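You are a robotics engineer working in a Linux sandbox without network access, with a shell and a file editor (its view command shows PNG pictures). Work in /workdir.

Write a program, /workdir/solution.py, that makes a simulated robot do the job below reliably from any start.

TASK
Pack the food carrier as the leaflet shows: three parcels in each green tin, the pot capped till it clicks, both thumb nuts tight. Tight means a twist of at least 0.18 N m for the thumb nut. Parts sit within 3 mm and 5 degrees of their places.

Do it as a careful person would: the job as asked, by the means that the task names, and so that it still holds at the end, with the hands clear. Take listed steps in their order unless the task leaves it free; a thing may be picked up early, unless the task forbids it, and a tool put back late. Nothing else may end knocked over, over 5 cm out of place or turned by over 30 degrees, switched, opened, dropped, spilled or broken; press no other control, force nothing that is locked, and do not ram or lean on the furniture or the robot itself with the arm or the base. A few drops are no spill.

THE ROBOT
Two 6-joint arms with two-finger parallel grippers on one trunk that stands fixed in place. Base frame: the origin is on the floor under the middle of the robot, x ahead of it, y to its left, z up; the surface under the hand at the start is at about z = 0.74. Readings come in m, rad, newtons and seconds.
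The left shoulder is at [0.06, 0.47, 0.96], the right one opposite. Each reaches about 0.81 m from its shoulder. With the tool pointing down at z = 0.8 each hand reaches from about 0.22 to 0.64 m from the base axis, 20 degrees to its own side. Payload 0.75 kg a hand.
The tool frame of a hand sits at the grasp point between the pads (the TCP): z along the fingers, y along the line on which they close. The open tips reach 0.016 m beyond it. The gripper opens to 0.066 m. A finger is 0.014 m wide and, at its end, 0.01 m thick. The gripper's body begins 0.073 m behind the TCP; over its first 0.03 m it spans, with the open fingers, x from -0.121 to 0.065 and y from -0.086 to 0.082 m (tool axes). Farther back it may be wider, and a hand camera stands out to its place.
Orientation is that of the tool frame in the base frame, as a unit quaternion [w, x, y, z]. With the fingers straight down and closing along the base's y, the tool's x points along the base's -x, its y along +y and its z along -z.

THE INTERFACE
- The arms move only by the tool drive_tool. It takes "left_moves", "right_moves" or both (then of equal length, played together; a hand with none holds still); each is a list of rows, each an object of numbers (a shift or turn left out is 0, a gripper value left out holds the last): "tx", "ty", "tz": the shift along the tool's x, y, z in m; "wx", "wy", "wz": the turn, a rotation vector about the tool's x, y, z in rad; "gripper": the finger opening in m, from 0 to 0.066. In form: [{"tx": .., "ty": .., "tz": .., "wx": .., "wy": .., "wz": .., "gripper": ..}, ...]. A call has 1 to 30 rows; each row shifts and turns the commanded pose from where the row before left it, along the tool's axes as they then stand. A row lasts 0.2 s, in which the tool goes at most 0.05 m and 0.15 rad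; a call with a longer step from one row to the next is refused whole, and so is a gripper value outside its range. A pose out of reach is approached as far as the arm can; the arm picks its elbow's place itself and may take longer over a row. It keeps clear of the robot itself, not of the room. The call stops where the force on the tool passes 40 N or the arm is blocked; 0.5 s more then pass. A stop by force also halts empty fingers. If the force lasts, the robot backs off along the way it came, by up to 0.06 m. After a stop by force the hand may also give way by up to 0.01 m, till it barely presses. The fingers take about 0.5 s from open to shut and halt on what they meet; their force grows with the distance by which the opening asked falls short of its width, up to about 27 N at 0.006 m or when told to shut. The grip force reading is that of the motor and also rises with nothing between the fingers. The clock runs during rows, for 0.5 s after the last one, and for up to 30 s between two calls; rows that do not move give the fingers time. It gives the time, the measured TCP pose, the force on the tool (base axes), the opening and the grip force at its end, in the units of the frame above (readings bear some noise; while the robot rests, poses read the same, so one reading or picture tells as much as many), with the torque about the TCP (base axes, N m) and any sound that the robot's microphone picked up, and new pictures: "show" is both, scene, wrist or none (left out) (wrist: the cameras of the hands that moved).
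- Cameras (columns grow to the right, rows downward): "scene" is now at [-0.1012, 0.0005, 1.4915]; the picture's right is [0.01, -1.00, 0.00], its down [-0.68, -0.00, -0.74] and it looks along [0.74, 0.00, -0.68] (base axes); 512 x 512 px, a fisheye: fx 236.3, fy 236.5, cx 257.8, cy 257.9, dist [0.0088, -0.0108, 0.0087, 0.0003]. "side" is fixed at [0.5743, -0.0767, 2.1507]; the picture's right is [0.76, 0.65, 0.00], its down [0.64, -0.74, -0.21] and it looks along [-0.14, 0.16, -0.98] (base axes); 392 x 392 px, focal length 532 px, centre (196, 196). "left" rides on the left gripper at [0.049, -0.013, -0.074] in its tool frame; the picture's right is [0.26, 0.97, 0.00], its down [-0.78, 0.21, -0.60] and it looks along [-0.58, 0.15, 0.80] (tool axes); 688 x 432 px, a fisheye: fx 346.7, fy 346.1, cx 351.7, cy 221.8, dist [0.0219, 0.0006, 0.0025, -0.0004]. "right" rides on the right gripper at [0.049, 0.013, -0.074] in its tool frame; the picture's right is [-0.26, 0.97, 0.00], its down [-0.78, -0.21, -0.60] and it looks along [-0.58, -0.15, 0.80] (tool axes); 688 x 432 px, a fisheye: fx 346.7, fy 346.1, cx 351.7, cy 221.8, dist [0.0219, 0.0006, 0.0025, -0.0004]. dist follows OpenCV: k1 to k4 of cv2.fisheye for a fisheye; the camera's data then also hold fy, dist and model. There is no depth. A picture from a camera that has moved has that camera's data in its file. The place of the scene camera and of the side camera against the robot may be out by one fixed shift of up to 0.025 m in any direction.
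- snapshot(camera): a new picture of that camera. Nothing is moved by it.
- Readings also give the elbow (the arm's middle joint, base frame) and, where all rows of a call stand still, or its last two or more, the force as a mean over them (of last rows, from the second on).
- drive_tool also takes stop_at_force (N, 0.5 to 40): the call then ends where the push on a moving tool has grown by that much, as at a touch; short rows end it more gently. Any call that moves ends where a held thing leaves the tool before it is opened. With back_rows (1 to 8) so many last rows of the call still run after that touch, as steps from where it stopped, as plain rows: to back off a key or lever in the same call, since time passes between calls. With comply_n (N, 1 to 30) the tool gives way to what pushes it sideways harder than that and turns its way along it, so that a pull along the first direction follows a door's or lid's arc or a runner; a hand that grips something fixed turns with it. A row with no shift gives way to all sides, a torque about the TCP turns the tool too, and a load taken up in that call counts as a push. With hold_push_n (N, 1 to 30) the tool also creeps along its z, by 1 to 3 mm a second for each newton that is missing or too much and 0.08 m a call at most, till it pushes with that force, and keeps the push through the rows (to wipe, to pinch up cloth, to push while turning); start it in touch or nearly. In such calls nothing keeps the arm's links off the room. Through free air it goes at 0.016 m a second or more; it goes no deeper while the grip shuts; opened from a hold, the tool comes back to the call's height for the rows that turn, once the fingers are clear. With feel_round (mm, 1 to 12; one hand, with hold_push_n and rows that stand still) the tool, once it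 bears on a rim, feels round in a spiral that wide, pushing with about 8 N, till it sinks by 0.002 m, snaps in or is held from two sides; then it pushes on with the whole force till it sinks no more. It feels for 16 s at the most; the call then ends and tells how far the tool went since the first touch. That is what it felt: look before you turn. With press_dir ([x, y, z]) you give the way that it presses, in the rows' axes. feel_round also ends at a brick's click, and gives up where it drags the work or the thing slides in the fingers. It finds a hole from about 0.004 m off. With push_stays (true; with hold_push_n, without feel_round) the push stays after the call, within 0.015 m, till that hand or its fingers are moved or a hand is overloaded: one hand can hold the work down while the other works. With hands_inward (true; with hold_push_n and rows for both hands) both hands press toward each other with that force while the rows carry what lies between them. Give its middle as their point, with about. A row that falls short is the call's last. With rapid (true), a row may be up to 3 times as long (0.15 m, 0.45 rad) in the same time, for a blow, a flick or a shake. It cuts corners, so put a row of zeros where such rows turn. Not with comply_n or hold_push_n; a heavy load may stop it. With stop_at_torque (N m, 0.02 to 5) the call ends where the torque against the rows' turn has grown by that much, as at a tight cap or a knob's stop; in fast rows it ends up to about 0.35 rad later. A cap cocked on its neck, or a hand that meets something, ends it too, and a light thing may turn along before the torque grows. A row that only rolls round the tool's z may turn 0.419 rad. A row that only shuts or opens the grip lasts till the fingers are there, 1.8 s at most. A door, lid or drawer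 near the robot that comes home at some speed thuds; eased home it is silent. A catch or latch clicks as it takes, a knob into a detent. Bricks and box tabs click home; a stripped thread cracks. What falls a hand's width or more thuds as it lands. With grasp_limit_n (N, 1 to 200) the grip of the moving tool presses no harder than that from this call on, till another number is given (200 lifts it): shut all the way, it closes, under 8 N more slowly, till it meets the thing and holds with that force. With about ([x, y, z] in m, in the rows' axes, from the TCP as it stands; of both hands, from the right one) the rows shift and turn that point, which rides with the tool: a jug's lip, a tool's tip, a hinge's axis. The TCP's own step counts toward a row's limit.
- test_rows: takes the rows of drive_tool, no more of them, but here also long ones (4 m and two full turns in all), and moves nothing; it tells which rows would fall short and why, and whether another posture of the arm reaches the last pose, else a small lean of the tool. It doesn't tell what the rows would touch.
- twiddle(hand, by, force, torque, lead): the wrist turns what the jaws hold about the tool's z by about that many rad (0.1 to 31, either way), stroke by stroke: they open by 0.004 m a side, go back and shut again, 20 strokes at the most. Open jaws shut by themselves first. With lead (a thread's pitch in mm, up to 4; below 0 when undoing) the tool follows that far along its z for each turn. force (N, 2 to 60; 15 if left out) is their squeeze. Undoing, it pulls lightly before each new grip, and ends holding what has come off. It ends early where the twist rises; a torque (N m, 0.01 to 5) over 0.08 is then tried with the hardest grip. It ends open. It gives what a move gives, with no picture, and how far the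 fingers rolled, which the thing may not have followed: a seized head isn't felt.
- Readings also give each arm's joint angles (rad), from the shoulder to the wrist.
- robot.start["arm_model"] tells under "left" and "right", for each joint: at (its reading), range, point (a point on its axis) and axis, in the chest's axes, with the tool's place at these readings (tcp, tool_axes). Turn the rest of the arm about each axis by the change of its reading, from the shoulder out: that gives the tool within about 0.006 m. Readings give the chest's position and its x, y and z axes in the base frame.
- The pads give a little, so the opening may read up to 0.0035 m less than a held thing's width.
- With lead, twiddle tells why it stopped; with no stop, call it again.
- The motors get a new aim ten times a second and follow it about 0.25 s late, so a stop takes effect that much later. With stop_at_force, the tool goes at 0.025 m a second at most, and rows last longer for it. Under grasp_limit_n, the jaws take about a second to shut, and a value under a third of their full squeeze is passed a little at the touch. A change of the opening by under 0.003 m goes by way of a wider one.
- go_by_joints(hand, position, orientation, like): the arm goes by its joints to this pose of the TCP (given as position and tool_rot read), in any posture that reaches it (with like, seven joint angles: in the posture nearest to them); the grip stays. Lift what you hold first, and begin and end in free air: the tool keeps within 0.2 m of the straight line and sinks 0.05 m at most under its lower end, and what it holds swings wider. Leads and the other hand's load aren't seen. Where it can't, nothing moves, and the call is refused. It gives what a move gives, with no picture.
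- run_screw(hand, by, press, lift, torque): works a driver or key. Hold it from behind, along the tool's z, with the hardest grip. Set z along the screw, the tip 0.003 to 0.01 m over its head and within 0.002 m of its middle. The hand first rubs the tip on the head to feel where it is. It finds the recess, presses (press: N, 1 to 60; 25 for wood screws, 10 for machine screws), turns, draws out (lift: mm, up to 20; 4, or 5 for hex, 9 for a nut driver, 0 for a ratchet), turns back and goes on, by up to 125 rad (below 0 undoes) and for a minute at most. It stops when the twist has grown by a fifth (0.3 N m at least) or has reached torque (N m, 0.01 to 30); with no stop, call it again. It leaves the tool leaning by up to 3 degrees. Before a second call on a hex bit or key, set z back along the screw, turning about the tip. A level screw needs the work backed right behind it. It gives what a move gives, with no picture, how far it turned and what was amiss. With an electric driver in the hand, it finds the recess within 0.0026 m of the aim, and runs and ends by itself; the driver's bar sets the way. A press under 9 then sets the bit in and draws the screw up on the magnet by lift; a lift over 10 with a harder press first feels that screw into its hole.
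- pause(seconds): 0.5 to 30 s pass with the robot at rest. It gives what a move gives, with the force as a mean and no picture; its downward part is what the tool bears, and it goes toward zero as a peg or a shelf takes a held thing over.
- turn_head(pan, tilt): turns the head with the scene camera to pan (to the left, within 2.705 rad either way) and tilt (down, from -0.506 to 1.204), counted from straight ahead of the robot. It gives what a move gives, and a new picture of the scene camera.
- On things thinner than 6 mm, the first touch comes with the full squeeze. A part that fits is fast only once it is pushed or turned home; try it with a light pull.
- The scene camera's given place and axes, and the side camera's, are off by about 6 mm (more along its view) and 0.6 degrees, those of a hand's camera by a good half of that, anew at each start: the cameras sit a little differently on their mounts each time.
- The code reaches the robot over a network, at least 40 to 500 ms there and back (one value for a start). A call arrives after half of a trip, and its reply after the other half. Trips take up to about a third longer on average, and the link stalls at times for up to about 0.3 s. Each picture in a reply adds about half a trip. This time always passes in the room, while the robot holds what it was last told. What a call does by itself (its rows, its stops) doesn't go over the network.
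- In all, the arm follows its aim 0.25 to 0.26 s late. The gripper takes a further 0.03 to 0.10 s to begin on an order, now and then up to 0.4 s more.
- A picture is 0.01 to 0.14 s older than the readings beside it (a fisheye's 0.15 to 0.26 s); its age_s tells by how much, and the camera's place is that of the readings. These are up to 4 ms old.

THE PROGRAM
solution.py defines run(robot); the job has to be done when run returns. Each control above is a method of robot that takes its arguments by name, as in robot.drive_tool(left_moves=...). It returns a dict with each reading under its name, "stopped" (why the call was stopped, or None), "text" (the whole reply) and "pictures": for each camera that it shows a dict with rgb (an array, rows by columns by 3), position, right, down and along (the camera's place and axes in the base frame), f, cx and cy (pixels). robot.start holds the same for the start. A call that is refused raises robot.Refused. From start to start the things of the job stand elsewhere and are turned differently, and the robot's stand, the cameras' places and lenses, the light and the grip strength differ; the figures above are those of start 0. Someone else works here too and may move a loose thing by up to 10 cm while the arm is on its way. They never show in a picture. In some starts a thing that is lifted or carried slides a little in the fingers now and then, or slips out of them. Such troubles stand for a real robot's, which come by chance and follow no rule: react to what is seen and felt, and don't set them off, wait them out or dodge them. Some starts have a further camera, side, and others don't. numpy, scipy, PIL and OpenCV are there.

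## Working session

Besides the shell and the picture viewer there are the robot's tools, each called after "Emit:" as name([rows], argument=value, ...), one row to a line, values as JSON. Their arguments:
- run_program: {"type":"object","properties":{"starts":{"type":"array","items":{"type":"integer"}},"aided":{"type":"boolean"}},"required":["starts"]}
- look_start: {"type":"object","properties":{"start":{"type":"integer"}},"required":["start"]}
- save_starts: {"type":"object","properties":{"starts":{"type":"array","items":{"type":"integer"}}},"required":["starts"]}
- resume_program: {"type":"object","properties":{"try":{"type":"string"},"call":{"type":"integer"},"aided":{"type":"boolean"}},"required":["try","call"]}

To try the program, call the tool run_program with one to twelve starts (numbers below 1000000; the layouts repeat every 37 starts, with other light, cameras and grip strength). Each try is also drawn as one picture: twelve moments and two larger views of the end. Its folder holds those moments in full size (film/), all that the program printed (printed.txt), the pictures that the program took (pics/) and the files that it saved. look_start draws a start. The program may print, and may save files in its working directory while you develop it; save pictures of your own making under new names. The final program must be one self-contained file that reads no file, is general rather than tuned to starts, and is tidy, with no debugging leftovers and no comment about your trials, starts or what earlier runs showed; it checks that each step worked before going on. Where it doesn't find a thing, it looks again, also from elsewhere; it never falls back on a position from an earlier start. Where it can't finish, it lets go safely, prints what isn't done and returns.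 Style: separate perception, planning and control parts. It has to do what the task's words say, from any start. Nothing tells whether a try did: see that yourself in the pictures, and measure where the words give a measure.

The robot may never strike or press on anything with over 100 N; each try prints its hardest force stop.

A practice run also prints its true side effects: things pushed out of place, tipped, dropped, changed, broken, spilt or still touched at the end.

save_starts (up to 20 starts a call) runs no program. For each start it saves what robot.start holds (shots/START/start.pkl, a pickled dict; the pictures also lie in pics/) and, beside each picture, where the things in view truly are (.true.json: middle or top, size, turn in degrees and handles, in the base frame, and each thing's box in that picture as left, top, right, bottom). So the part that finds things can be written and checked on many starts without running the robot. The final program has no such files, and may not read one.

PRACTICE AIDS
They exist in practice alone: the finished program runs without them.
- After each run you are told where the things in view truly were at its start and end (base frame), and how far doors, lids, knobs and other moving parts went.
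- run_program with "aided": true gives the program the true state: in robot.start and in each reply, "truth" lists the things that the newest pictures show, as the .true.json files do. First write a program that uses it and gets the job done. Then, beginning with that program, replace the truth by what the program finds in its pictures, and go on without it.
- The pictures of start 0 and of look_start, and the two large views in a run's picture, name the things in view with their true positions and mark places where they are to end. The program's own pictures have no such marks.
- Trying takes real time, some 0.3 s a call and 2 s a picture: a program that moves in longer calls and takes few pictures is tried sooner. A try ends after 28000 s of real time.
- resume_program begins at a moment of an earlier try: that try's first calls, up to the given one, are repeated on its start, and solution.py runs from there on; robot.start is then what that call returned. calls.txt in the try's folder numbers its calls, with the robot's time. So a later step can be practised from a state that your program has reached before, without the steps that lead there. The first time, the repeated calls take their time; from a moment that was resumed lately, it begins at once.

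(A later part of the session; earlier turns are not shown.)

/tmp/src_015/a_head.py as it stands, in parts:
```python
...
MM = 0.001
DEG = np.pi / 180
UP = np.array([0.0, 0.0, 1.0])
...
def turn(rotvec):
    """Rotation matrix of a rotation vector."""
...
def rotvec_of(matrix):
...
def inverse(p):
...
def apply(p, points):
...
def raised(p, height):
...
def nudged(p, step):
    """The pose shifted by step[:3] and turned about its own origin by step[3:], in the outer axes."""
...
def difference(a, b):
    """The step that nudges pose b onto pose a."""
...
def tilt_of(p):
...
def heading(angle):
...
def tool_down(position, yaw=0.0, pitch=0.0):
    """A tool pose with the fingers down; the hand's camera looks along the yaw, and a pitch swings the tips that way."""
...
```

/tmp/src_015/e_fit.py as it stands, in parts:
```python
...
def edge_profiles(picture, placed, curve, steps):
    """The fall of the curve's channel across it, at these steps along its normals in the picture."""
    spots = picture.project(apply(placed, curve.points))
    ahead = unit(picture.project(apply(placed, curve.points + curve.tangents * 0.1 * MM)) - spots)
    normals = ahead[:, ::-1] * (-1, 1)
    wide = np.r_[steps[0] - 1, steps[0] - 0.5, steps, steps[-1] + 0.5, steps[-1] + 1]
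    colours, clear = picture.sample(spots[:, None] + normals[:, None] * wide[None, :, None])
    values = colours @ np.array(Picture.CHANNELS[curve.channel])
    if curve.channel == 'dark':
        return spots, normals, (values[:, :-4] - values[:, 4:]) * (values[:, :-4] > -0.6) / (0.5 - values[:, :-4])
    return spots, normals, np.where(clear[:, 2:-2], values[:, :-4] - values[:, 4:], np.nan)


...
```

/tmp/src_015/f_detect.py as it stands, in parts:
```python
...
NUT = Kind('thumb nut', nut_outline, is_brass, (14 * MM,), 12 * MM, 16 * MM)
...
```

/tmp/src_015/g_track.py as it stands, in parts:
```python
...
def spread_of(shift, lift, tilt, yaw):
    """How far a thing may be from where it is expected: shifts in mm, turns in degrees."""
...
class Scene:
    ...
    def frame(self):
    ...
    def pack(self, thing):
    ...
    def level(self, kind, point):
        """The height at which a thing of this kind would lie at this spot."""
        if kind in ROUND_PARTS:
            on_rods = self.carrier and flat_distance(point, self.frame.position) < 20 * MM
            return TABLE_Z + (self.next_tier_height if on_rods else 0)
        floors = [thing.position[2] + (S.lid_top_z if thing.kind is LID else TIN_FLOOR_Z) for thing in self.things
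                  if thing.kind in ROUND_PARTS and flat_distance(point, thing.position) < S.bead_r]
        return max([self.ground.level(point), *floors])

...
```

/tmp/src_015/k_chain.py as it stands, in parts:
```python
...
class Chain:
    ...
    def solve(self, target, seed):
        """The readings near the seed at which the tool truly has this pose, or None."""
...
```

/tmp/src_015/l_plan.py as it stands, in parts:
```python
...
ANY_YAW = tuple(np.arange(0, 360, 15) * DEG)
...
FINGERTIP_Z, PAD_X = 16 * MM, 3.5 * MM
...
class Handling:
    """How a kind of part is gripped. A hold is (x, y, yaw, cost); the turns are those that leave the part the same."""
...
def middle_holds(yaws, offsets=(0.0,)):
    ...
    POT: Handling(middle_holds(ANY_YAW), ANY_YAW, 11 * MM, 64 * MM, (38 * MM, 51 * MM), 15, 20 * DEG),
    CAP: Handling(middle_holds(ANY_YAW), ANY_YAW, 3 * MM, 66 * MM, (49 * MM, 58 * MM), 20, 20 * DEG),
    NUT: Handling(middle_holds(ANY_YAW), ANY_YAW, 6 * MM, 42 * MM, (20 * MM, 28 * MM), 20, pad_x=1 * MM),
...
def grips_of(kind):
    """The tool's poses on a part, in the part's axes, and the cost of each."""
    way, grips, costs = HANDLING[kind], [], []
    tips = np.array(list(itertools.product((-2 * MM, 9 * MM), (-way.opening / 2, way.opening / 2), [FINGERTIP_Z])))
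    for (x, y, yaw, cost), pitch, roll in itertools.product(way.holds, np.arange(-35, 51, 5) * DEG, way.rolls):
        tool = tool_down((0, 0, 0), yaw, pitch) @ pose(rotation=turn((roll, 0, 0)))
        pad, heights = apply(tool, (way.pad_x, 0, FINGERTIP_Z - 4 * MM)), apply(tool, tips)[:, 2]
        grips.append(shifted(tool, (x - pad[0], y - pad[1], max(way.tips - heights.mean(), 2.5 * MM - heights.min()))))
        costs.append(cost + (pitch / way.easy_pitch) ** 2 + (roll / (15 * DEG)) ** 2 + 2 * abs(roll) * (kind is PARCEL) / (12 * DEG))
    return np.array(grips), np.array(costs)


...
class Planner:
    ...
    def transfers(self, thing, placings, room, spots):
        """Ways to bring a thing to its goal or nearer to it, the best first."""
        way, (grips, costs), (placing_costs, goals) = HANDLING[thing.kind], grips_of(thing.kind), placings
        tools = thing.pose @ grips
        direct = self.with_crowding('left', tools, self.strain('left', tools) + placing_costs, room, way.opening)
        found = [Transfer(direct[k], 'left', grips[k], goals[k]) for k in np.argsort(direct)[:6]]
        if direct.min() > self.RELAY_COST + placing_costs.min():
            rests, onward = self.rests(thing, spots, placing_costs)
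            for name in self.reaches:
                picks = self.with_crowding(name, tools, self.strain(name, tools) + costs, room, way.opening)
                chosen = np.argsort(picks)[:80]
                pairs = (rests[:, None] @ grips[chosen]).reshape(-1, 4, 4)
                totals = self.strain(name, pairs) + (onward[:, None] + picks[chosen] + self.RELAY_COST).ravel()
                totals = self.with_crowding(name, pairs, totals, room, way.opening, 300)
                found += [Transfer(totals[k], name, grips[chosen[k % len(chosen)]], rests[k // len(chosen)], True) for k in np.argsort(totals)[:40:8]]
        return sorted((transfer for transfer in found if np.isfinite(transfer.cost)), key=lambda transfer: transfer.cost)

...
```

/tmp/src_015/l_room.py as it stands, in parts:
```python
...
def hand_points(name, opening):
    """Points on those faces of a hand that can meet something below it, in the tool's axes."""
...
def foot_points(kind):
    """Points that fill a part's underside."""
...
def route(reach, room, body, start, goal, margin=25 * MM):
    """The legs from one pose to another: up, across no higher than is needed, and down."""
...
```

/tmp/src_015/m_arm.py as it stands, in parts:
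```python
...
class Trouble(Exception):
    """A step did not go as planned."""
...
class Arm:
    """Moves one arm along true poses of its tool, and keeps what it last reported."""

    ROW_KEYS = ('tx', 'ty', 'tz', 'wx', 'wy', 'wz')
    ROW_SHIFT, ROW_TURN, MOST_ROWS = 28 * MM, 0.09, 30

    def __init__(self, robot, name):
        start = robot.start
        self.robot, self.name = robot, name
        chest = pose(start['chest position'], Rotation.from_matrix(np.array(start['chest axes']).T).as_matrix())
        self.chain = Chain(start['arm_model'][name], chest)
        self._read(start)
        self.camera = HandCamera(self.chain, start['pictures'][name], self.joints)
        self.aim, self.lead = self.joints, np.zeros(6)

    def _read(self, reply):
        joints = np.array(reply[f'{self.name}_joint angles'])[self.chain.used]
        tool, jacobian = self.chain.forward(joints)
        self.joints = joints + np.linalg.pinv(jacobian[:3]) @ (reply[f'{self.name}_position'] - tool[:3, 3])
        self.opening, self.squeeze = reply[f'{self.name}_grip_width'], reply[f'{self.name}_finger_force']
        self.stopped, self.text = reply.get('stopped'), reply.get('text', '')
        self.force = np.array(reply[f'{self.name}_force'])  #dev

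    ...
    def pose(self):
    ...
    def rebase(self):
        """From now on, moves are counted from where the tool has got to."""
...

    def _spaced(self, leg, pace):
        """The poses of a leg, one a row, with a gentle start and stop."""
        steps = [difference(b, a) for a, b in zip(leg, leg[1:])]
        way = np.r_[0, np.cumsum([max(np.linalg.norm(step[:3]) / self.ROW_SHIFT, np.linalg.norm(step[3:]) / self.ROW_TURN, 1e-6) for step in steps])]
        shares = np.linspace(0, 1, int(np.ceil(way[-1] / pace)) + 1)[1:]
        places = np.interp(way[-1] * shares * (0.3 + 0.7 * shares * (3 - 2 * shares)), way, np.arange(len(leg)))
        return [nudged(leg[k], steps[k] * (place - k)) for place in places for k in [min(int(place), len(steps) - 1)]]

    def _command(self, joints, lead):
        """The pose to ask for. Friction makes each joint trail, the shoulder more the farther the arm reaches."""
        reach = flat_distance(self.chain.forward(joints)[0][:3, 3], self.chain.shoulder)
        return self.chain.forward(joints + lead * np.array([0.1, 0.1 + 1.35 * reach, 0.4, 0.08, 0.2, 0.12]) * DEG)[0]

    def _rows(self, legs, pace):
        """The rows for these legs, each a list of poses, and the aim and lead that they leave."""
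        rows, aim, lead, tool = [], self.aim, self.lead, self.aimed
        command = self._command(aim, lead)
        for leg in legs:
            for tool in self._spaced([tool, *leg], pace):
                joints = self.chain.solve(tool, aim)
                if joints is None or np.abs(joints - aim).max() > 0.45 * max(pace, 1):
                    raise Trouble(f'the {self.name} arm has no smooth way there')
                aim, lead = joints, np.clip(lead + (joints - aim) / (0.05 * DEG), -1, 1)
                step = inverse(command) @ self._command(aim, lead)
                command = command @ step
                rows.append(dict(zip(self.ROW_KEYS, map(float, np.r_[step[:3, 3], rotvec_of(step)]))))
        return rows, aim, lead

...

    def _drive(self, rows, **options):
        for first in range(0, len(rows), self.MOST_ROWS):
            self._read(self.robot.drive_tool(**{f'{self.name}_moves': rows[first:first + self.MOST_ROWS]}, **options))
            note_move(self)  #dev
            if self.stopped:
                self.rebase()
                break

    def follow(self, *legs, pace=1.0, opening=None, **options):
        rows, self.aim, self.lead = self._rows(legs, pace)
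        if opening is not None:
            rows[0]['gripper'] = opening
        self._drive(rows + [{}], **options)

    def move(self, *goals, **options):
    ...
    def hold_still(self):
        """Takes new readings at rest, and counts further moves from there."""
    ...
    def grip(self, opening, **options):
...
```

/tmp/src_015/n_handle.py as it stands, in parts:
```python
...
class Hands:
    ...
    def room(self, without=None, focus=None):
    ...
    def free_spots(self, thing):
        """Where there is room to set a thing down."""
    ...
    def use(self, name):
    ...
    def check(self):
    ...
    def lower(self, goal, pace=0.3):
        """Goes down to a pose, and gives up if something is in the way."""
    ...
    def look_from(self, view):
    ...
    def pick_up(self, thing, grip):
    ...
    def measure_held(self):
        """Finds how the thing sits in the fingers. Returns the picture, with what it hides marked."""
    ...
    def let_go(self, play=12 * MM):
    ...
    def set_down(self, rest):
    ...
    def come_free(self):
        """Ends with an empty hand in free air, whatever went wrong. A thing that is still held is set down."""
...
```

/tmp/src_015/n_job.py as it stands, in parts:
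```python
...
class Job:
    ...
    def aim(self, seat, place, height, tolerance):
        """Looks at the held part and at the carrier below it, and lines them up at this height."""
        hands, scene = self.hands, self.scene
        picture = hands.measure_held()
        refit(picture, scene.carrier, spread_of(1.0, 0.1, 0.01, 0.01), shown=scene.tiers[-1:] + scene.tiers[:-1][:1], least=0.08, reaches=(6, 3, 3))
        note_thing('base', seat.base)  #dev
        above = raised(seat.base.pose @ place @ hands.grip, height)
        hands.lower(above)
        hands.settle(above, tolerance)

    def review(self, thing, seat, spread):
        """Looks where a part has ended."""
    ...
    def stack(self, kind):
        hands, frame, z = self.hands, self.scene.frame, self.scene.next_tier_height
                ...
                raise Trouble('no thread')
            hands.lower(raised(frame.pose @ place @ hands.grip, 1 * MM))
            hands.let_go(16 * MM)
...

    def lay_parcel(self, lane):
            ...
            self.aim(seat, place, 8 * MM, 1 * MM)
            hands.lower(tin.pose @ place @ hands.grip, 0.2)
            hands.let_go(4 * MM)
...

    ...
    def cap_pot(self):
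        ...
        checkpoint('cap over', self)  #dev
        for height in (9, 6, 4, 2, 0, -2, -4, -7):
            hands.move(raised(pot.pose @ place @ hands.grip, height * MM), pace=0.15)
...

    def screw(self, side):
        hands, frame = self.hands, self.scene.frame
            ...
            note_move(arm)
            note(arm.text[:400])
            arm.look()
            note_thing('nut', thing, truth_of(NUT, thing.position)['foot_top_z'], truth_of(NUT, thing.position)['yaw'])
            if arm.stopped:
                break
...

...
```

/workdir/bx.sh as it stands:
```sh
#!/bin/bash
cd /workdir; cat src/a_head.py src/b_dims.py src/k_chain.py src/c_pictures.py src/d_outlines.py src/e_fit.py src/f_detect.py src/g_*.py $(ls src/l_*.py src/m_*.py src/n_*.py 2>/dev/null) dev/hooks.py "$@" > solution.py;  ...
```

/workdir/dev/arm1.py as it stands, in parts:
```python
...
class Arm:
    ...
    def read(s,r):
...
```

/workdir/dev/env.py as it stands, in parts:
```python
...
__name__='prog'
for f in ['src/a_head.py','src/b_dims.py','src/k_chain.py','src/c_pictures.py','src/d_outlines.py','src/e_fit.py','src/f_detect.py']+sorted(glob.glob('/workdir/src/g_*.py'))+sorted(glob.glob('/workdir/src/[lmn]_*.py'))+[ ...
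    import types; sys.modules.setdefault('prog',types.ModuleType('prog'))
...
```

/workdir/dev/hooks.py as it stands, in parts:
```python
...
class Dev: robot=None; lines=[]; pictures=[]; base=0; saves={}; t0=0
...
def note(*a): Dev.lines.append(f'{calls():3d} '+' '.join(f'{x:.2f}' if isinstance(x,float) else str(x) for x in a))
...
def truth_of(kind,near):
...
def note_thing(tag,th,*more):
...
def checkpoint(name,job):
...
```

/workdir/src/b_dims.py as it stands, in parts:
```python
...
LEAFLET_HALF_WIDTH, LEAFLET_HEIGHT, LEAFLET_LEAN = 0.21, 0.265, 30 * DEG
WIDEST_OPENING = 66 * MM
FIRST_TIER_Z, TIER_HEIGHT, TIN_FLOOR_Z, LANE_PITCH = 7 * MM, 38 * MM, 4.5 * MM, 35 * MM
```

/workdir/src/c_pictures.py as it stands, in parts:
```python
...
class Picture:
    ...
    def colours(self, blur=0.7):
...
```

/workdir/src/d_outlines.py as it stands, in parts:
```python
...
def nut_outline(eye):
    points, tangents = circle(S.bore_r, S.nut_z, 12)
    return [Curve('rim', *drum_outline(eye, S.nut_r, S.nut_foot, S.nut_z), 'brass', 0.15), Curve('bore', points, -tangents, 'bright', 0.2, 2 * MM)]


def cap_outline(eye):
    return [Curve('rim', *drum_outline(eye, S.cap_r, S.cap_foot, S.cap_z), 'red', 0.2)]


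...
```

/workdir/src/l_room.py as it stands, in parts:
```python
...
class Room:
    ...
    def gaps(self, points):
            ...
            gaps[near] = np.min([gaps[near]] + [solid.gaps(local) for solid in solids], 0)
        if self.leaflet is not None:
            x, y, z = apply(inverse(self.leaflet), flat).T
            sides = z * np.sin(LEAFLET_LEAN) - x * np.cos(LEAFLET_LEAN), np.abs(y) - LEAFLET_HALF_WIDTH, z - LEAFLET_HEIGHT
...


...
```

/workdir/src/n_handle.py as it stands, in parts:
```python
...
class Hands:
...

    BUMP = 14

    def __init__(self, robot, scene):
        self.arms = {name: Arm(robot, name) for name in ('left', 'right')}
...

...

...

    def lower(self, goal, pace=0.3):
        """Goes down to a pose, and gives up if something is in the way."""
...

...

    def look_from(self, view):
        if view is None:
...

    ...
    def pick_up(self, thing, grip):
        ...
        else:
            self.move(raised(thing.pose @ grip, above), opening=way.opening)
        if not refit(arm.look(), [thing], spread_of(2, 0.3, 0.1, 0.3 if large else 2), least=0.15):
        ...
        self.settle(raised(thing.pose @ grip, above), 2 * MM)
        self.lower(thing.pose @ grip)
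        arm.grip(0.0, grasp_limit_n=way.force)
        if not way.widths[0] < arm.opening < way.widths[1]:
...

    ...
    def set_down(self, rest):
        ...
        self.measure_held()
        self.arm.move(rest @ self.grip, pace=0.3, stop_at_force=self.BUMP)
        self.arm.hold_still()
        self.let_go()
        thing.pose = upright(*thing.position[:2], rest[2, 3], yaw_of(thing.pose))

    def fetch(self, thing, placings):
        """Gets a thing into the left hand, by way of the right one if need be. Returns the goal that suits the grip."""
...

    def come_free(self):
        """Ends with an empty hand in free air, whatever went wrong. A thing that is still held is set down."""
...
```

View /workdir/v/a.png

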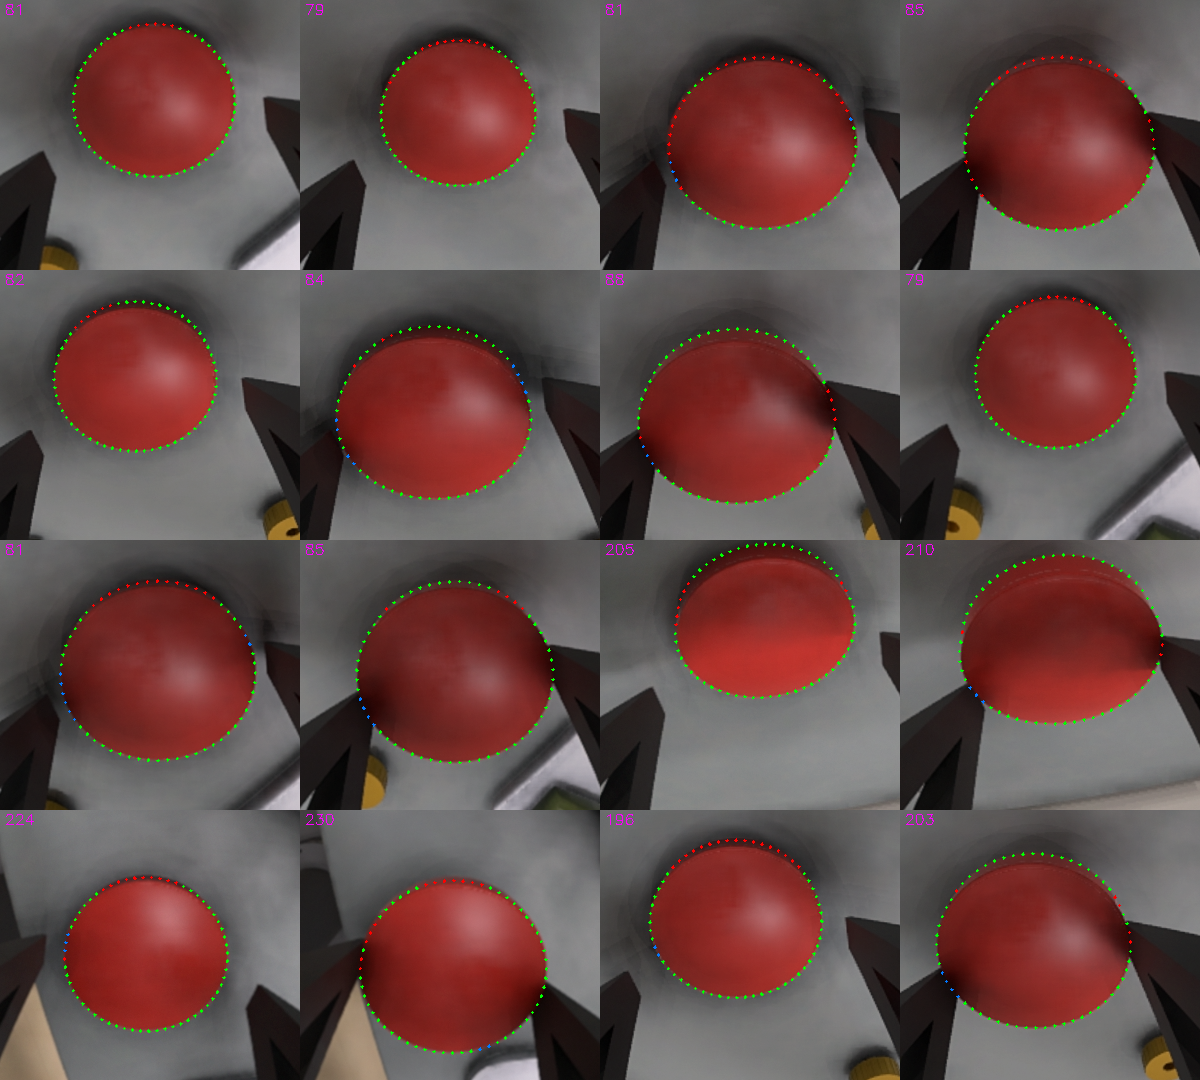

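```bash
cd /workdir; export OMP_NUM_THREADS=1 OPENBLAS_NUM_THREADS=1; python3 - <<'E'
p='src/e_fit.py'; s=open(p).read()
s=s.replace('''    if curve.channel == 'dark':''','''    if curve.channel == 'red':
        values /= colours.mean(-1) + 0.15
    if curve.channel == 'dark':''')
open(p,'w').write(s)
p='src/d_outlines.py'; s=open(p).read()
s=s.replace("S.cap_z), 'red', 0.2)","S.cap_z), 'red', 0.3)")
open(p,'w').write(s)
E
RUNS=13_0,13_7,13_13,13_19,15_4,15_13 python3 dev/shape.py CAP cap_r,cap_z,cap_foot write;  SHOW=near,at,held N=12 RUNS=13_0,13_7,13_13,13_19,15_4 python3 dev/shape.py NUT nut_r,nut_z,nut_foot,bore_r write
```

```text
{'cap_r': '27.33+-0.07', 'cap_z': '8.01+-0.25', 'cap_foot': '-0.51+-0.36'} 33
side 5 rim 0.02/0.20/0.98 zerr 0.06 wob 0.32
far 4 rim 0.04/0.40/1.00 zerr 0.05 wob 0.25
seen 4 rim -0.00/0.29/0.98 zerr 0.01 wob 0.2
near 8 rim -0.06/0.43/0.97 zerr 0.03 wob 0.31
at 3 rim 0.02/0.45/0.94 zerr 0.02 wob 0.24
shut 3 rim -0.01/0.63/0.89 zerr -0.16 wob 0.15
held 6 rim 0.05/0.45/0.97 zerr -0.33 wob 0.2
{'nut_r': '13.03+-0.05', 'nut_z': '14.24+-0.29', 'nut_foot': '3.46+-0.33', 'bore_r': '3.71+-0.04'} 26
side 4 bore -0.48/0.71/1.00 | rim 0.05/0.21/0.94 zerr 0.04 wob 0.37
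far 4 bore -0.18/0.46/1.00 | rim -0.05/0.45/0.90 zerr 0.04 wob 0.15
seen 2 bore -0.18/0.29/1.00 | rim 0.25/0.37/0.87 zerr -0.12 wob 0.23
near 5 bore -0.03/0.21/0.90 | rim -0.03/0.32/0.95 zerr -0.02 wob 0.35
at 3 bore 0.20/0.36/0.82 | rim -0.11/0.24/0.91 zerr 0.05 wob 0.31
shut 3 bore 0.34/0.51/0.84 | rim -0.07/0.22/0.85 zerr 0.22 wob 0.13
held 5 bore 0.16/0.57/0.97 | rim -0.02/0.27/0.87 zerr 0.07 wob 0.13
```

View /workdir/v/a.png

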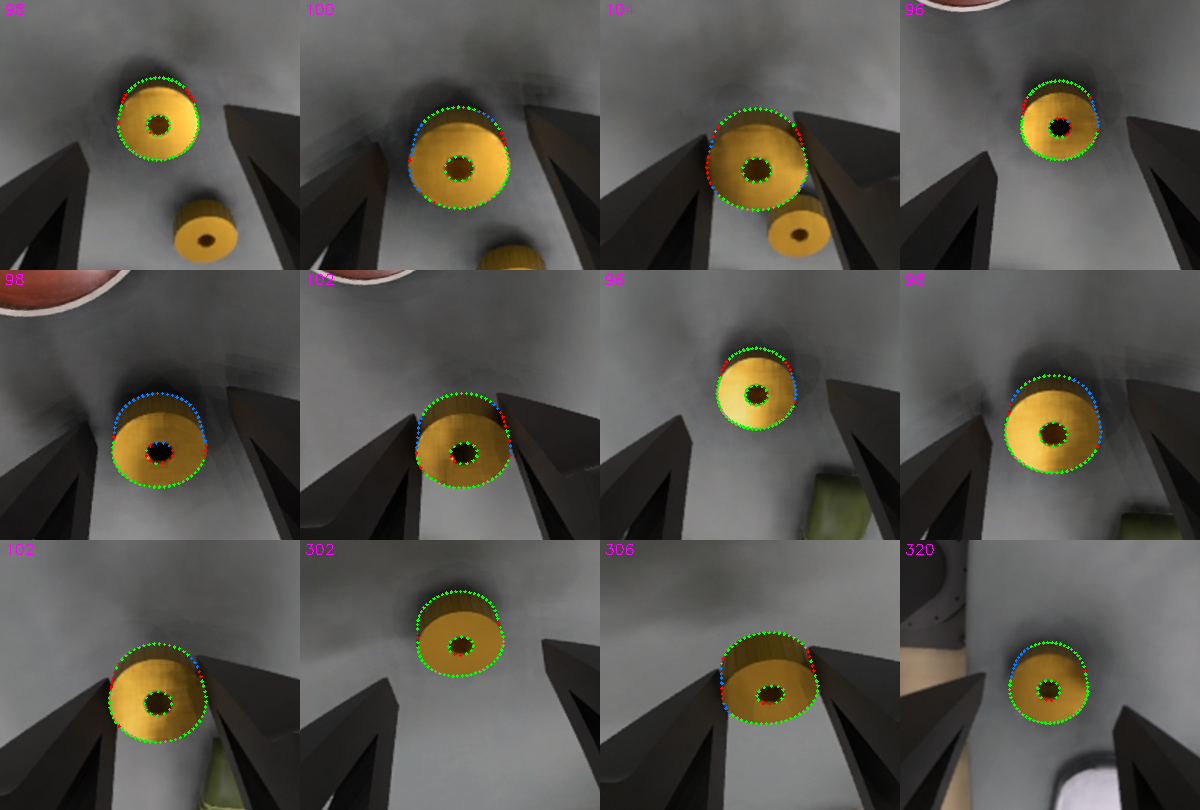

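```bash
cd /workdir; export OMP_NUM_THREADS=1 OPENBLAS_NUM_THREADS=1; sed -i "s/if curve.channel == 'red':/if curve.channel in ('red', 'brass'):/" src/e_fit.py; sed -i "s/S.nut_z), 'brass', 0.15)/S.nut_z), 'brass', 0.2)/" src/d_outlines.py; RUNS=13_0,13_7,13_13,13_19,15_4 python3 dev/shape.py NUT nut_r,nut_z,nut_foot,bore_r write; cat dev/resurvey.py; sed -n 62,140p src/f_detect.py; sed -n 8,200p src/g_chart.py
```

```text
{'nut_r': '13.18+-0.05', 'nut_z': '13.86+-0.30', 'nut_foot': '3.33+-0.34', 'bore_r': '3.72+-0.04'} 26
side 4 bore -0.54/0.79/1.00 | rim 0.19/0.56/0.96 zerr 0.08 wob 0.42
far 4 bore -0.25/0.88/1.00 | rim -0.22/0.82/0.96 zerr 0.08 wob 0.28
seen 2 bore -0.14/0.40/1.00 | rim 0.35/0.59/1.00 zerr -0.16 wob 0.26
near 5 bore -0.06/0.38/0.92 | rim 0.00/0.53/0.97 zerr 0.01 wob 0.42
at 3 bore 0.15/0.40/0.82 | rim -0.27/0.53/0.98 zerr 0.12 wob 0.36
shut 3 bore 0.23/0.40/0.81 | rim -0.11/0.53/0.91 zerr 0.31 wob 0.2
held 5 bore 0.20/0.67/0.95 | rim 0.11/0.44/0.90 zerr -0.22 wob 0.15
# replays the survey of earlier runs offline
exec(open('/workdir/dev/env.py').read())
names={'carrier frame':FRAME,'ribbed tin':GREEN_TIN,'sauce tin':SAUCE_TIN,'carrier lid':LID,'steamed leaf parcel':PARCEL,'chilli paste pot':POT,'pot cap':CAP,'thumb nut':NUT}
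def replay(run,n=14):
    D=run_data(run); job=job_at(D,0)
    for a in job.arms.values():
        a.chain.offsets.angles=np.zeros(6); a.chain.base.pose=a.chain.base.expected; a.camera.mount.pose=a.camera.mount.expected; a.camera.table_colours=[]
    sv=Survey([a.camera for a in job.arms.values()])
    for p in D['pics'][:n]: sv.add(pic(D,job,p['i']))
    return D,job,sv,sv.settle()
if sys.argv[0].endswith('resurvey.py'):
  for run in sys.argv[1:]:
    t0=time.time(); D,job,sv,things=replay(run); g=Ground(sv.pictures); things=[t for t in things if not g.behind_leaflet(t.position)]
    truth={}
    for n,k,r in D['log'][:50]:
        for t in r.get('truth') or []:
            if t['name'] in names: truth[(t['name'],tuple(t['centre']))]=t
    errs=[];miss=[];used=set()
    for t in truth.values():
        c=[th for th in things if th.kind is names[t['name']] and flat_distance(th.position,np.array(t['centre']))<.015]
        if c: errs.append(apply(c[0].pose,(0,0,c[0].kind.height/2))-t['centre']); used.add(id(c[0]))
        else: miss.append(t['name'])
    errs=np.array(errs)*1e3
    print(run,'mean',errs.mean(0),'sd',errs.std(0),'miss',miss,'extra',[(t.kind.name,t.votes,t.position) for t in things if id(t) not in used],'minvotes',{k.name[:4]:min([t.votes for t in things if t.kind is k and id(t) in used] or [0]) for k in KINDS},round(time.time()-t0))
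LID = Kind('lid', lid_outline, is_pale_mint, (63 * MM,), 8 * MM, 44 * MM, EARS)
PARCEL = Kind('parcel', parcel_outline, is_leaf, (33 * MM, 15.5 * MM), 10 * MM, 17 * MM)
POT = Kind('pot', pot_outline, is_red, (22 * MM,), 24 * MM, 26 * MM)
CAP = Kind('cap', cap_outline, is_red, (28 * MM,), 8 * MM, 10 * MM)
NUT = Kind('thumb nut', nut_outline, is_brass, (14 * MM,), 12 * MM, 16 * MM)
TINS = (GREEN_TIN, SAUCE_TIN)
ROUND_PARTS = (FRAME, *TINS, LID)
KINDS = ROUND_PARTS + (PARCEL, POT, CAP, NUT)

WORK_AREA = np.array([(0.12, -0.6), (0.82, 0.8)])


class PlanView:
    """A picture as a camera in the same place would take it looking straight down."""

    WIDEST, CELL = 1.5, 1 / 110

    def __init__(self, picture):
        self.eye = picture.eye[:3, 3]
        x, y = np.mgrid[-self.WIDEST:self.WIDEST:self.CELL, -self.WIDEST:self.WIDEST:self.CELL].astype(np.float32)
        self.rays = np.stack([x, y, 0 * x - 1], -1)
        colours, clear = picture.sample(picture.project(self.eye + self.rays))
        spots = self.spots(TABLE_Z)[..., :2]
        self.clear = clear & (np.hypot(x, y) < self.WIDEST) & (spots > WORK_AREA[0]).all(2) & (spots < WORK_AREA[1]).all(2)
        self.shades = shades(colours.astype(np.float32))

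    def spots(self, z):
        return self.eye + self.rays * (self.eye[2] - z)

    def kernels(self, kind, z, yaw):
        """Masks for the inner margin of a kind's patch and for the band round it."""
        cell = self.CELL * (self.eye[2] - z)
        cells = int((max(kind.half_size) + 10 * MM) / cell)
        x, y = np.mgrid[-cells:cells + 1, -cells:cells + 1] * cell
        if len(kind.half_size) == 1:
            outside = np.hypot(x, y) - kind.half_size[0]
        else:
            along, across = x * np.cos(yaw) + y * np.sin(yaw), y * np.cos(yaw) - x * np.sin(yaw)
            outside = np.maximum(np.abs(along) - kind.half_size[0], np.abs(across) - kind.half_size[1])
        masks = (outside < -1 * MM) & (outside > -15 * MM), (outside > 1 * MM) & (outside < 7 * MM)
        return [(mask / mask.sum()).astype(np.float32) for mask in masks]

    def patches(self, kind, foot=TABLE_Z, least=0.5):
        """The poses at which a patch of this kind's colour and shape shows, best first."""
        z = foot + kind.level
        coloured = kind.has_colour(*self.shades) & self.clear
        if coloured.sum() < 20:
            return []
        layers = np.array([coloured, self.clear], np.float32)
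        yaws = [0.0] if len(kind.half_size) == 1 else np.arange(0, np.pi, 15 * DEG)
        scores = []
        for yaw in yaws:
            inner, band = (fftconvolve(layers, kernel[None], 'same', axes=(1, 2)) for kernel in self.kernels(kind, z, yaw))
            scores.append(inner[0] / np.maximum(inner[1], 0.6) - band[0] / np.maximum(band[1], 0.3))
        best, spots, found = np.max(scores, 0), self.spots(z), []
        while best.max() > least and len(found) < 10:
            cell = np.unravel_index(np.argmax(best), best.shape)
            found.append(upright(*spots[cell][:2], foot, yaws[int(np.argmax([score[cell] for score in scores]))]))
            best[np.linalg.norm(spots - spots[cell], axis=2) < 1.8 * min(kind.half_size)] = 0
        return found


def detect(picture, kinds, spread=None, foot=TABLE_Z):
    """Sightings of all things of these kinds whose outline fits the picture."""
    view, found = PlanView(picture), []
    for kind in kinds:
        for guess in view.patches(kind, foot):
            sighting = Sighting(picture, Thing(kind, guess, ON_TABLE if spread is None else spread), ('rim',))
            fit([sighting], [sighting.thing], (12, 8, 5, 3) if kind.yaw_marks else (6, 4, 3))
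            of_all, of_visible = sighting.support(within=1.5 if kind.yaw_marks else 2.5)
            if of_all > 0.45 and of_visible > 0.65:
                sighting.middle = picture.project(sighting.thing.position + UP * kind.level)
                found.append(sighting)
    return found
    return sighting.picture.on_plane(sighting.middle, TABLE_Z + sighting.thing.kind.level)


def attach(members):
    """Makes these sightings show one and the same thing, which lies where they see it."""
    first = members[0].thing
    thing = Thing(first.kind, upright(*np.mean([middle_of(m) for m in members], 0)[:2], TABLE_Z, yaw_of(first.pose)), first.kind.spread)
    for member in members:
        if abs(wrapped(yaw_of(member.thing.pose) - yaw_of(thing.pose))) > np.pi / 2:
            member.points = member.points * (-1, -1, 1)
        member.thing = thing


def best_pairing(sightings, groups):
    """Pairs new sightings with known things, by the small shift and turn of the picture that pairs the most."""
    if not sightings or not groups:
        return {}
    new, known = np.array([middle_of(s) for s in sightings]), np.array([group[0].thing.position for group in groups])
    alike = np.array([[s.thing.kind is group[0].thing.kind for group in groups] for s in sightings])
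    best, pairs = 0.0, {}
    for i, j in zip(*np.nonzero(alike & (flat_distance(new[:, None], known) < 70 * MM))):
        for yaw in np.arange(-9, 10, 3) * DEG:
            moved = (new - new[i]) @ turn(UP * yaw).T + known[j]
            gaps = np.where(alike, flat_distance(moved[:, None], known), 1.0) / (10 * MM + 0.06 * flat_distance(new, new[i]))[:, None]
            score = np.maximum(1 - gaps.min(1) ** 2, 0).sum() - flat_distance(new[i], known[j]) / (80 * MM) - abs(yaw)
            if score > best:
                best, pairs = score, {k: int(gaps[k].argmin()) for k in range(len(new)) if gaps[k].min() < 1}
    return pairs


class Survey:
    """Pictures of the untouched table. Things that show in several of them tell where the cameras truly were."""

    def __init__(self, cameras):
        self.cameras, self.pictures, self.fingers, self.groups = cameras, [], [], []

    def add(self, picture):
        self.pictures.append(picture)
        self.fingers.append(Sighting(picture))
        own = [sighting for sighting in self.fingers if sighting.picture.camera is picture.camera]
        fit(own, [picture.camera.mount], (40, 30, 20, 10, 5, 3))
        sightings = detect(picture, KINDS, ROUGHLY_ON_TABLE)
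        pairs = best_pairing(sightings, self.groups)
        for k, sighting in enumerate(sightings):
            if k in pairs:
                self.groups[pairs[k]].append(sighting)
            else:
                self.groups.append([sighting])
        self._calibrate((20, 6, 2))
        self._regroup(10 * MM)

    def _calibrate(self, tolerances):
        for group in self.groups:
            attach(group)
        shared = [group for group in self.groups if len(group) > 1 or group[0].thing.kind in ROUND_PARTS]
        sightings, free = sum(shared, []), [group[0].thing for group in shared] + self._arm_estimates()
        for tolerance in tolerances:
            adjust(sightings, free, tolerance)

    def _arm_estimates(self):
        return [estimate for camera in self.cameras for estimate in (camera.chain.offsets, camera.chain.base)]

    def _regroup(self, gate):
        groups = []
        for sighting in sum(self.groups, []):
            near = [group for group in groups if group[0].thing.kind is sighting.thing.kind
                    and flat_distance(middle_of(group[0]), middle_of(sighting)) < gate]
            if near:
                near[0].append(sighting)
            else:
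                groups.append([sighting])
        self.groups = groups
        for group in groups:
            attach(group)

    def settle(self):
        """Checks each find against all pictures, refines everything together and returns the things that hold."""
        self._calibrate((4, 2))
        judged = []
        for group in self.groups:
            thing = group[0].thing
            fit(group, [thing], (4, 3))
            sightings = [Sighting(picture, thing, ('rim',)) for picture in self.pictures if picture.looks_down_on(thing.position)]
            verdicts = [sighting.verdict() for sighting in sightings]
            judged.append((sum(verdicts), thing, [sighting for sighting, verdict in zip(sightings, verdicts) if verdict > 0]))
        things, sightings = [], []
        for votes, thing, showing in sorted(judged, key=lambda entry: -entry[0]):
            if votes > 1 and all(flat_distance(thing.position, other.position) > 0.8 * (min(thing.kind.half_size) + min(other.kind.half_size))
                                 for other in things):
                thing.votes = votes  #dev
                things.append(thing)
                sightings += showing
        free = things + self._arm_estimates() + [camera.mount for camera in self.cameras] + [picture.wobble for picture in self.pictures]
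        fit(sightings + self.fingers, free, (4, 3))
        for thing in things:
            if thing.kind.yaw_marks:
                pictures = [sighting.picture for sighting in sightings if sighting.thing is thing]
                find_yaw(thing, pictures)
                for sighting in sightings:
                    if sighting.thing is thing:
                        sighting.names = None
        fit(sightings + self.fingers, free, (4, 3))
        return things
```

```bash
cd /workdir; export OMP_NUM_THREADS=1 OPENBLAS_NUM_THREADS=1; sed -i "s/if curve.channel in ('red', 'brass'):/if curve.channel == 'red':/" src/e_fit.py; sed -i "s/S.nut_z), 'brass', 0.2)/S.nut_z), 'brass', 0.15)/" src/d_outlines.py; RUNS=13_0,13_7,13_13,13_19,15_4 python3 dev/shape.py NUT nut_r,nut_z,nut_foot,bore_r write | head -1; sed -i 's/job\.arms/getattr(job,"hands",job).arms/g' dev/resurvey.py; (python3 dev/resurvey.py 15_0 15_13 13_7 & python3 dev/resurvey.py 15_4 15_19; wait)
```

```text
{'nut_r': '13.03+-0.05', 'nut_z': '14.26+-0.29', 'nut_foot': '3.50+-0.33', 'bore_r': '3.71+-0.04'} 26
15_4 mean [-4.5  1.4 -0.4] sd [0.5 0.3 0.5] miss [] extra [] minvotes {'fram': 7, 'gree': 4, 'yell': 4, 'lid': 5, 'parc': 3, 'pot': 6, 'cap': 6, 'thum': 3} 25
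15_19 mean [-2.6 -2.8 -0.3] sd [0.9 0.6 0.7] miss [] extra [] minvotes {'fram': 5, 'gree': 3, 'yell': 6, 'lid': 7, 'parc': 3, 'pot': 5, 'cap': 6, 'thum': 4} 25
15_0 mean [-1.3  3.8 -0.2] sd [1.2 0.5 0.5] miss [] extra [] minvotes {'fram': 6, 'gree': 3, 'yell': 8, 'lid': 9, 'parc': 4, 'pot': 5, 'cap': 5, 'thum': 4} 29
15_13 mean [ 2.3 -0.9  0.1] sd [0.6 0.4 0.4] miss [] extra [] minvotes {'fram': 7, 'gree': 4, 'yell': 6, 'lid': 6, 'parc': 5, 'pot': 5, 'cap': 6, 'thum': 6} 24
13_7 mean [ 4.5 -1.1 -0.2] sd [1.5 0.7 0.3] miss [] extra [] minvotes {'fram': 5, 'gree': 3, 'yell': 6, 'lid': 7, 'parc': 6, 'pot': 5, 'cap': 6, 'thum': 5} 23
```

```bash
cd /workdir; python3 - <<'E'
def sub(p,a,b,n=1):
    s=open(p).read(); assert s.count(a)>=1,(p,a); open(p,'w').write(s.replace(a,b))
def between(p,a,b,new):
    s=open(p).read(); i=s.index(a); j=s.index(b,i) if b else len(s); open(p,'w').write(s[:i]+new+s[j:])
p='src/m_arm.py'
sub(p,"""        self.stopped, self.text = reply.get('stopped'), reply.get('text', '')
""","""        self.text = reply.get('text', '')
        self.stopped = reply.get('stopped') or ('fell short' if 'hand out of reach' in self.text else None)
""")
between(p,"    def _spaced(","    def _command(",'''    def _span(self, step):
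        """How many rows a step takes at the full pace."""
        return max(np.linalg.norm(step[:3]) / self.ROW_SHIFT, np.linalg.norm(step[3:]) / self.ROW_TURN, 1e-6)

    def _spaced(self, leg, pace):
        """The poses of a leg, one a row, with a gentle start and stop."""
        steps = [difference(b, a) for a, b in zip(leg, leg[1:])]
        way = np.r_[0, np.cumsum([self._span(step) for step in steps])]
        shares = np.linspace(0, 1, int(np.ceil(way[-1] / pace)) + 1)[1:]
        places = np.interp(way[-1] * shares * (0.3 + 0.7 * shares * (3 - 2 * shares)), way, np.arange(len(leg)))
        return [nudged(leg[k], steps[k] * (place - k)) for place in places for k in [min(int(place), len(steps) - 1)]]

''')
between(p,"    def _rows(","    def _drive(",'''    def _commands(self, legs, pace):
        """The poses to ask for along these legs, each a list of poses, and the aim and lead that they leave."""
        aim, lead, tool = self.aim, self.lead, self.aimed
        commands = [self._command(aim, lead)]
        for leg in legs:
            for tool in self._spaced([tool, *leg], pace):
                joints = self.chain.solve(tool, aim)
                if joints is None or np.abs(joints - aim).max() > 0.45:
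                    raise Trouble(f'the {self.name} arm has no smooth way there')
                aim, lead = joints, np.clip(lead + (joints - aim) / (0.05 * DEG), -1, 1)
                last = commands[-1]
                step = difference(self._command(aim, lead), last)
                count = int(np.ceil(self._span(step) / (1.4 * pace)))
                commands += [nudged(last, step * share) for share in np.linspace(0, 1, count + 1)[1:]]
        step = difference(commands[-1], commands[-2])
        commands[-1:] = [nudged(commands[-2], step * share) for share in self.EASING]
        return commands, aim, lead

    def _rows(self, commands):
        steps = [inverse(a) @ b for a, b in zip(commands, commands[1:])]
        return [dict(zip(self.ROW_KEYS, map(float, np.r_[step[:3, 3], rotvec_of(step)]))) for step in steps]

    def reaches(self, *legs):
        """Whether the robot says that it can follow these legs."""
        try:
            commands = self._commands(legs, 1.0)[0]
        except Trouble:
            return False
        picks = np.unique(np.rint(np.linspace(0, len(commands) - 1, self.MOST_ROWS + 1)).astype(int))
        reply = self.robot.test_rows(**{f'{self.name}_moves': self._rows([commands[k] for k in picks])})
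        note('test', reply['text'][:300] if 'every row is in reach' not in reply['text'] else 'ok')  #dev
        return 'every row is in reach' in reply['text']

''')
sub(p,"""        rows, self.aim, self.lead = self._rows(legs, pace)
""","""        commands, self.aim, self.lead = self._commands(legs, pace)
        rows = self._rows(commands)
""")
sub(p,"0.09, 30\n","0.09, 30\n    EASING = (0.57, 0.86, 1.0)\n")

p='src/l_room.py'
sub(p,"""        if self.leaflet is not None:
""","""        gaps = np.minimum(gaps, np.maximum(x - PLATFORM_FRONT_X, z - PLATFORM_TOP_Z))
        if self.leaflet is not None:
""")
sub('src/b_dims.py',"WIDEST_OPENING","PLATFORM_FRONT_X, PLATFORM_TOP_Z = 0.162, 0.85\nWIDEST_OPENING")

p='src/l_plan.py'
sub(p,"tool = tool_down((0, 0, 0), yaw, pitch) @ pose(rotation=turn((roll, 0, 0)))","tool = pose(rotation=turn(heading(yaw) * roll)) @ tool_down((0, 0, 0), yaw, pitch)")
sub(p,"2.5 * MM - heights.min()","min(way.tips, 2.5 * MM) - heights.min()")
sub(p,"CAP: Handling(middle_holds(ANY_YAW), ANY_YAW, 3 * MM, 66 * MM, (49 * MM, 58 * MM), 20, 20 * DEG)","CAP: Handling(middle_holds(ANY_YAW), ANY_YAW, 1.2 * MM, 66 * MM, (49 * MM, 58 * MM), 200, 15 * DEG)")
sub(p,"for k in np.argsort(direct)[:6]]","for k in np.argsort(direct)[:12]]")
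sub(p,"for k in np.argsort(totals)[:40:8]]","for k in np.argsort(totals)[:240:24]]")

p='src/g_track.py'
sub(p,"return max([self.ground.level(point), *floors])","return max([float(self.ground.level(point)), *floors])")

p='src/n_handle.py'
sub(p,"    BUMP = 14\n\n","")
between(p,"    def lower(","    def look_from(",'''    def lower(self, goal, tolerance=1.5 * MM):
        """Goes slowly down to a pose, and makes up for what the arm falls short of its height."""
        self.move(goal, pace=0.25)
        if tolerance < abs(self.arm.pose[2, 3] - goal[2, 3]) < 6 * MM:
            self.arm.rebase()
            self.move(goal, pace=0.1)
        if self.arm.pose[2, 3] - goal[2, 3] > 3.5 * MM:
            raise Trouble(f'something is in the way of the {self.arm.name} hand')

    def settle(self, goal, tolerance):
        """Brings the tool onto a pose that it is near. Each try comes slowly from above, so that the joints lag alike."""
        for _ in range(5):
            self.arm.rebase()
            error = difference(self.arm.pose, goal)
            if np.hypot(*error[:2]) + 0.03 * np.linalg.norm(error[3:]) < tolerance:
                break
            self.arm.move(raised(goal, 4 * MM), goal, pace=0.1)
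            self.check()
        self.arm.rebase()

    def legs_to(self, goal, opening=0.0, carried=None):
        """A way to a pose that is clear of all that is known; what is carried is given as a thing and its grip."""
        body, (thing, grip) = hand_points(self.arm.name, round(max(self.arm.opening, opening), 3)), carried or (self.held, self.grip)
        if thing:
            body = np.vstack([body, apply(inverse(grip), foot_points(thing.kind))])
        return route(self.planner.reaches[self.arm.name], self.room(thing), body, self.arm.aimed, goal)

    def travel(self, goal, opening=None):
        arm, legs = self.arm, self.legs_to(goal, opening or 0.0)
        if not arm.reaches(*legs):
            raise Trouble(f'the {arm.name} arm cannot go there')
        arm.follow(*legs, opening=opening)
        self.check()
        arm.rebase()

''')
sub(p,"self.move(raised(thing.pose @ grip, above), opening=way.opening)","self.move(raised(thing.pose @ grip, above), pace=0.6, opening=way.opening)")
sub(p,"self.lower(thing.pose @ grip)\n","self.lower(thing.pose @ grip, min(0.7 * way.tips, 2 * MM))\n")
sub(p,"""        self.arm.move(rest @ self.grip, pace=0.3, stop_at_force=self.BUMP)
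        self.arm.hold_still()
""","""        self.move(rest @ self.grip, pace=0.25)
""")
between(p,"    def fetch(","    def come_free(",'''    def choose(self, thing, transfers):
        """The first of these transfers whose poses the robot says that it reaches."""
        for transfer in transfers:
            self.use(transfer.arm)
            if all(self.arm.reaches(*self.legs_to(placed @ transfer.grip, carried=(thing, transfer.grip))) for placed in (thing.pose, transfer.goal)):
                return transfer
        raise Trouble(f'the {thing.kind.name} is out of reach')

    def fetch(self, thing, placings):
        """Gets a thing into the left hand, by way of the right one if need be. Returns the goal that suits the grip."""
        for _ in range(4):
            transfer = self.choose(thing, self.planner.transfers(thing, placings, self.room(thing, thing.position), self.free_spots(thing)))
            note('plan', thing.kind.name, transfer.arm, 'relay' if transfer.is_relay else 'direct', transfer.cost, 'tilt', tilt_of(transfer.grip) / DEG, 'grip', transfer.grip[:3, 3] * 1e3, 'goal', transfer.goal[:3, 3] * 1e3)  #dev
            self.pick_up(thing, transfer.grip)
            if not transfer.is_relay:
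                return transfer.goal
            self.set_down(transfer.goal)
        raise Trouble(f'the {thing.kind.name} could not be brought within reach')

''')
p='src/n_job.py'
sub(p,"hands.lower(above)\n","hands.move(above, pace=0.25)\n")
sub(p,"hands.lower(raised(frame.pose @ place @ hands.grip, 1 * MM))","hands.move(raised(frame.pose @ place @ hands.grip, 8 * MM), pace=0.5)\n            hands.arm.rebase()\n            hands.move(raised(frame.pose @ place @ hands.grip, 0.5 * MM), pace=0.2)")
sub(p,"hands.lower(tin.pose @ place @ hands.grip, 0.2)","hands.lower(tin.pose @ place @ hands.grip)")
between(p,"        for height in (9, 6,","    def screw(",'''        hands.move(raised(pot.pose @ place @ hands.grip, 4 * MM), pace=0.15)
        hands.measure_held()
        hands.let_go(10 * MM)
        self.review(thing, seat, spread_of(3, 3, 3, 1))
        checkpoint('cap on', self)  #dev
        tool = tool_down(pot.position + UP * (28 * MM + FINGERTIP_Z), np.arctan2(-hands.arm.pose[0, 1], hands.arm.pose[1, 1])) @ pose((-PAD_X, 0, 0))
        hands.travel(raised(tool, 12 * MM), 0.0)
        hands.settle(raised(tool, 12 * MM), 1.5 * MM)
        for height in (4, 1, -2, -4, -6, -8, -10):
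            hands.arm.move(raised(tool, height * MM), pace=0.15)
            note(height, (hands.arm.pose[2, 3] - tool[2, 3]) * 1e3, odd_lines(hands.arm.text))  #dev
            if 'click' in hands.arm.text or hands.arm.stopped:
                break
        hands.move(raised(tool, 40 * MM), pace=0.4)
        self.review(thing, seat, spread_of(3, 3, 3, 1))
        self.scene.pack(thing)

''')
sub(p,"note(arm.text[:400])","note(odd_lines(arm.text))")
sub(p,"""            note_thing('nut', thing, truth_of(NUT, thing.position)['foot_top_z'], truth_of(NUT, thing.position)['yaw'])
""","""            note('nut', [t for t in Dev.robot.log[-1][2].get('truth', []) if t['name'] == 'thumb nut'])
""")
open('dev/hooks.py','a').write('''def odd_lines(text):
    import re
    return [l for l in text.split('\\n') if not re.match(r'(left|right)_(pos|tool|force|wrist|grip|finger|joint|elbow|mean)|time_s|chest|head pan|.*joints allow',l)]
''')
E
sed -i "s/t=Dev.robot.log\[-1\]\[2\]; extra=.*/extra=[l[:200] for l in odd_lines(a.text) if not l.startswith('stop')]/" dev/hooks.py; ./bx.sh dev/x5.py
```

```text
(no output)
```

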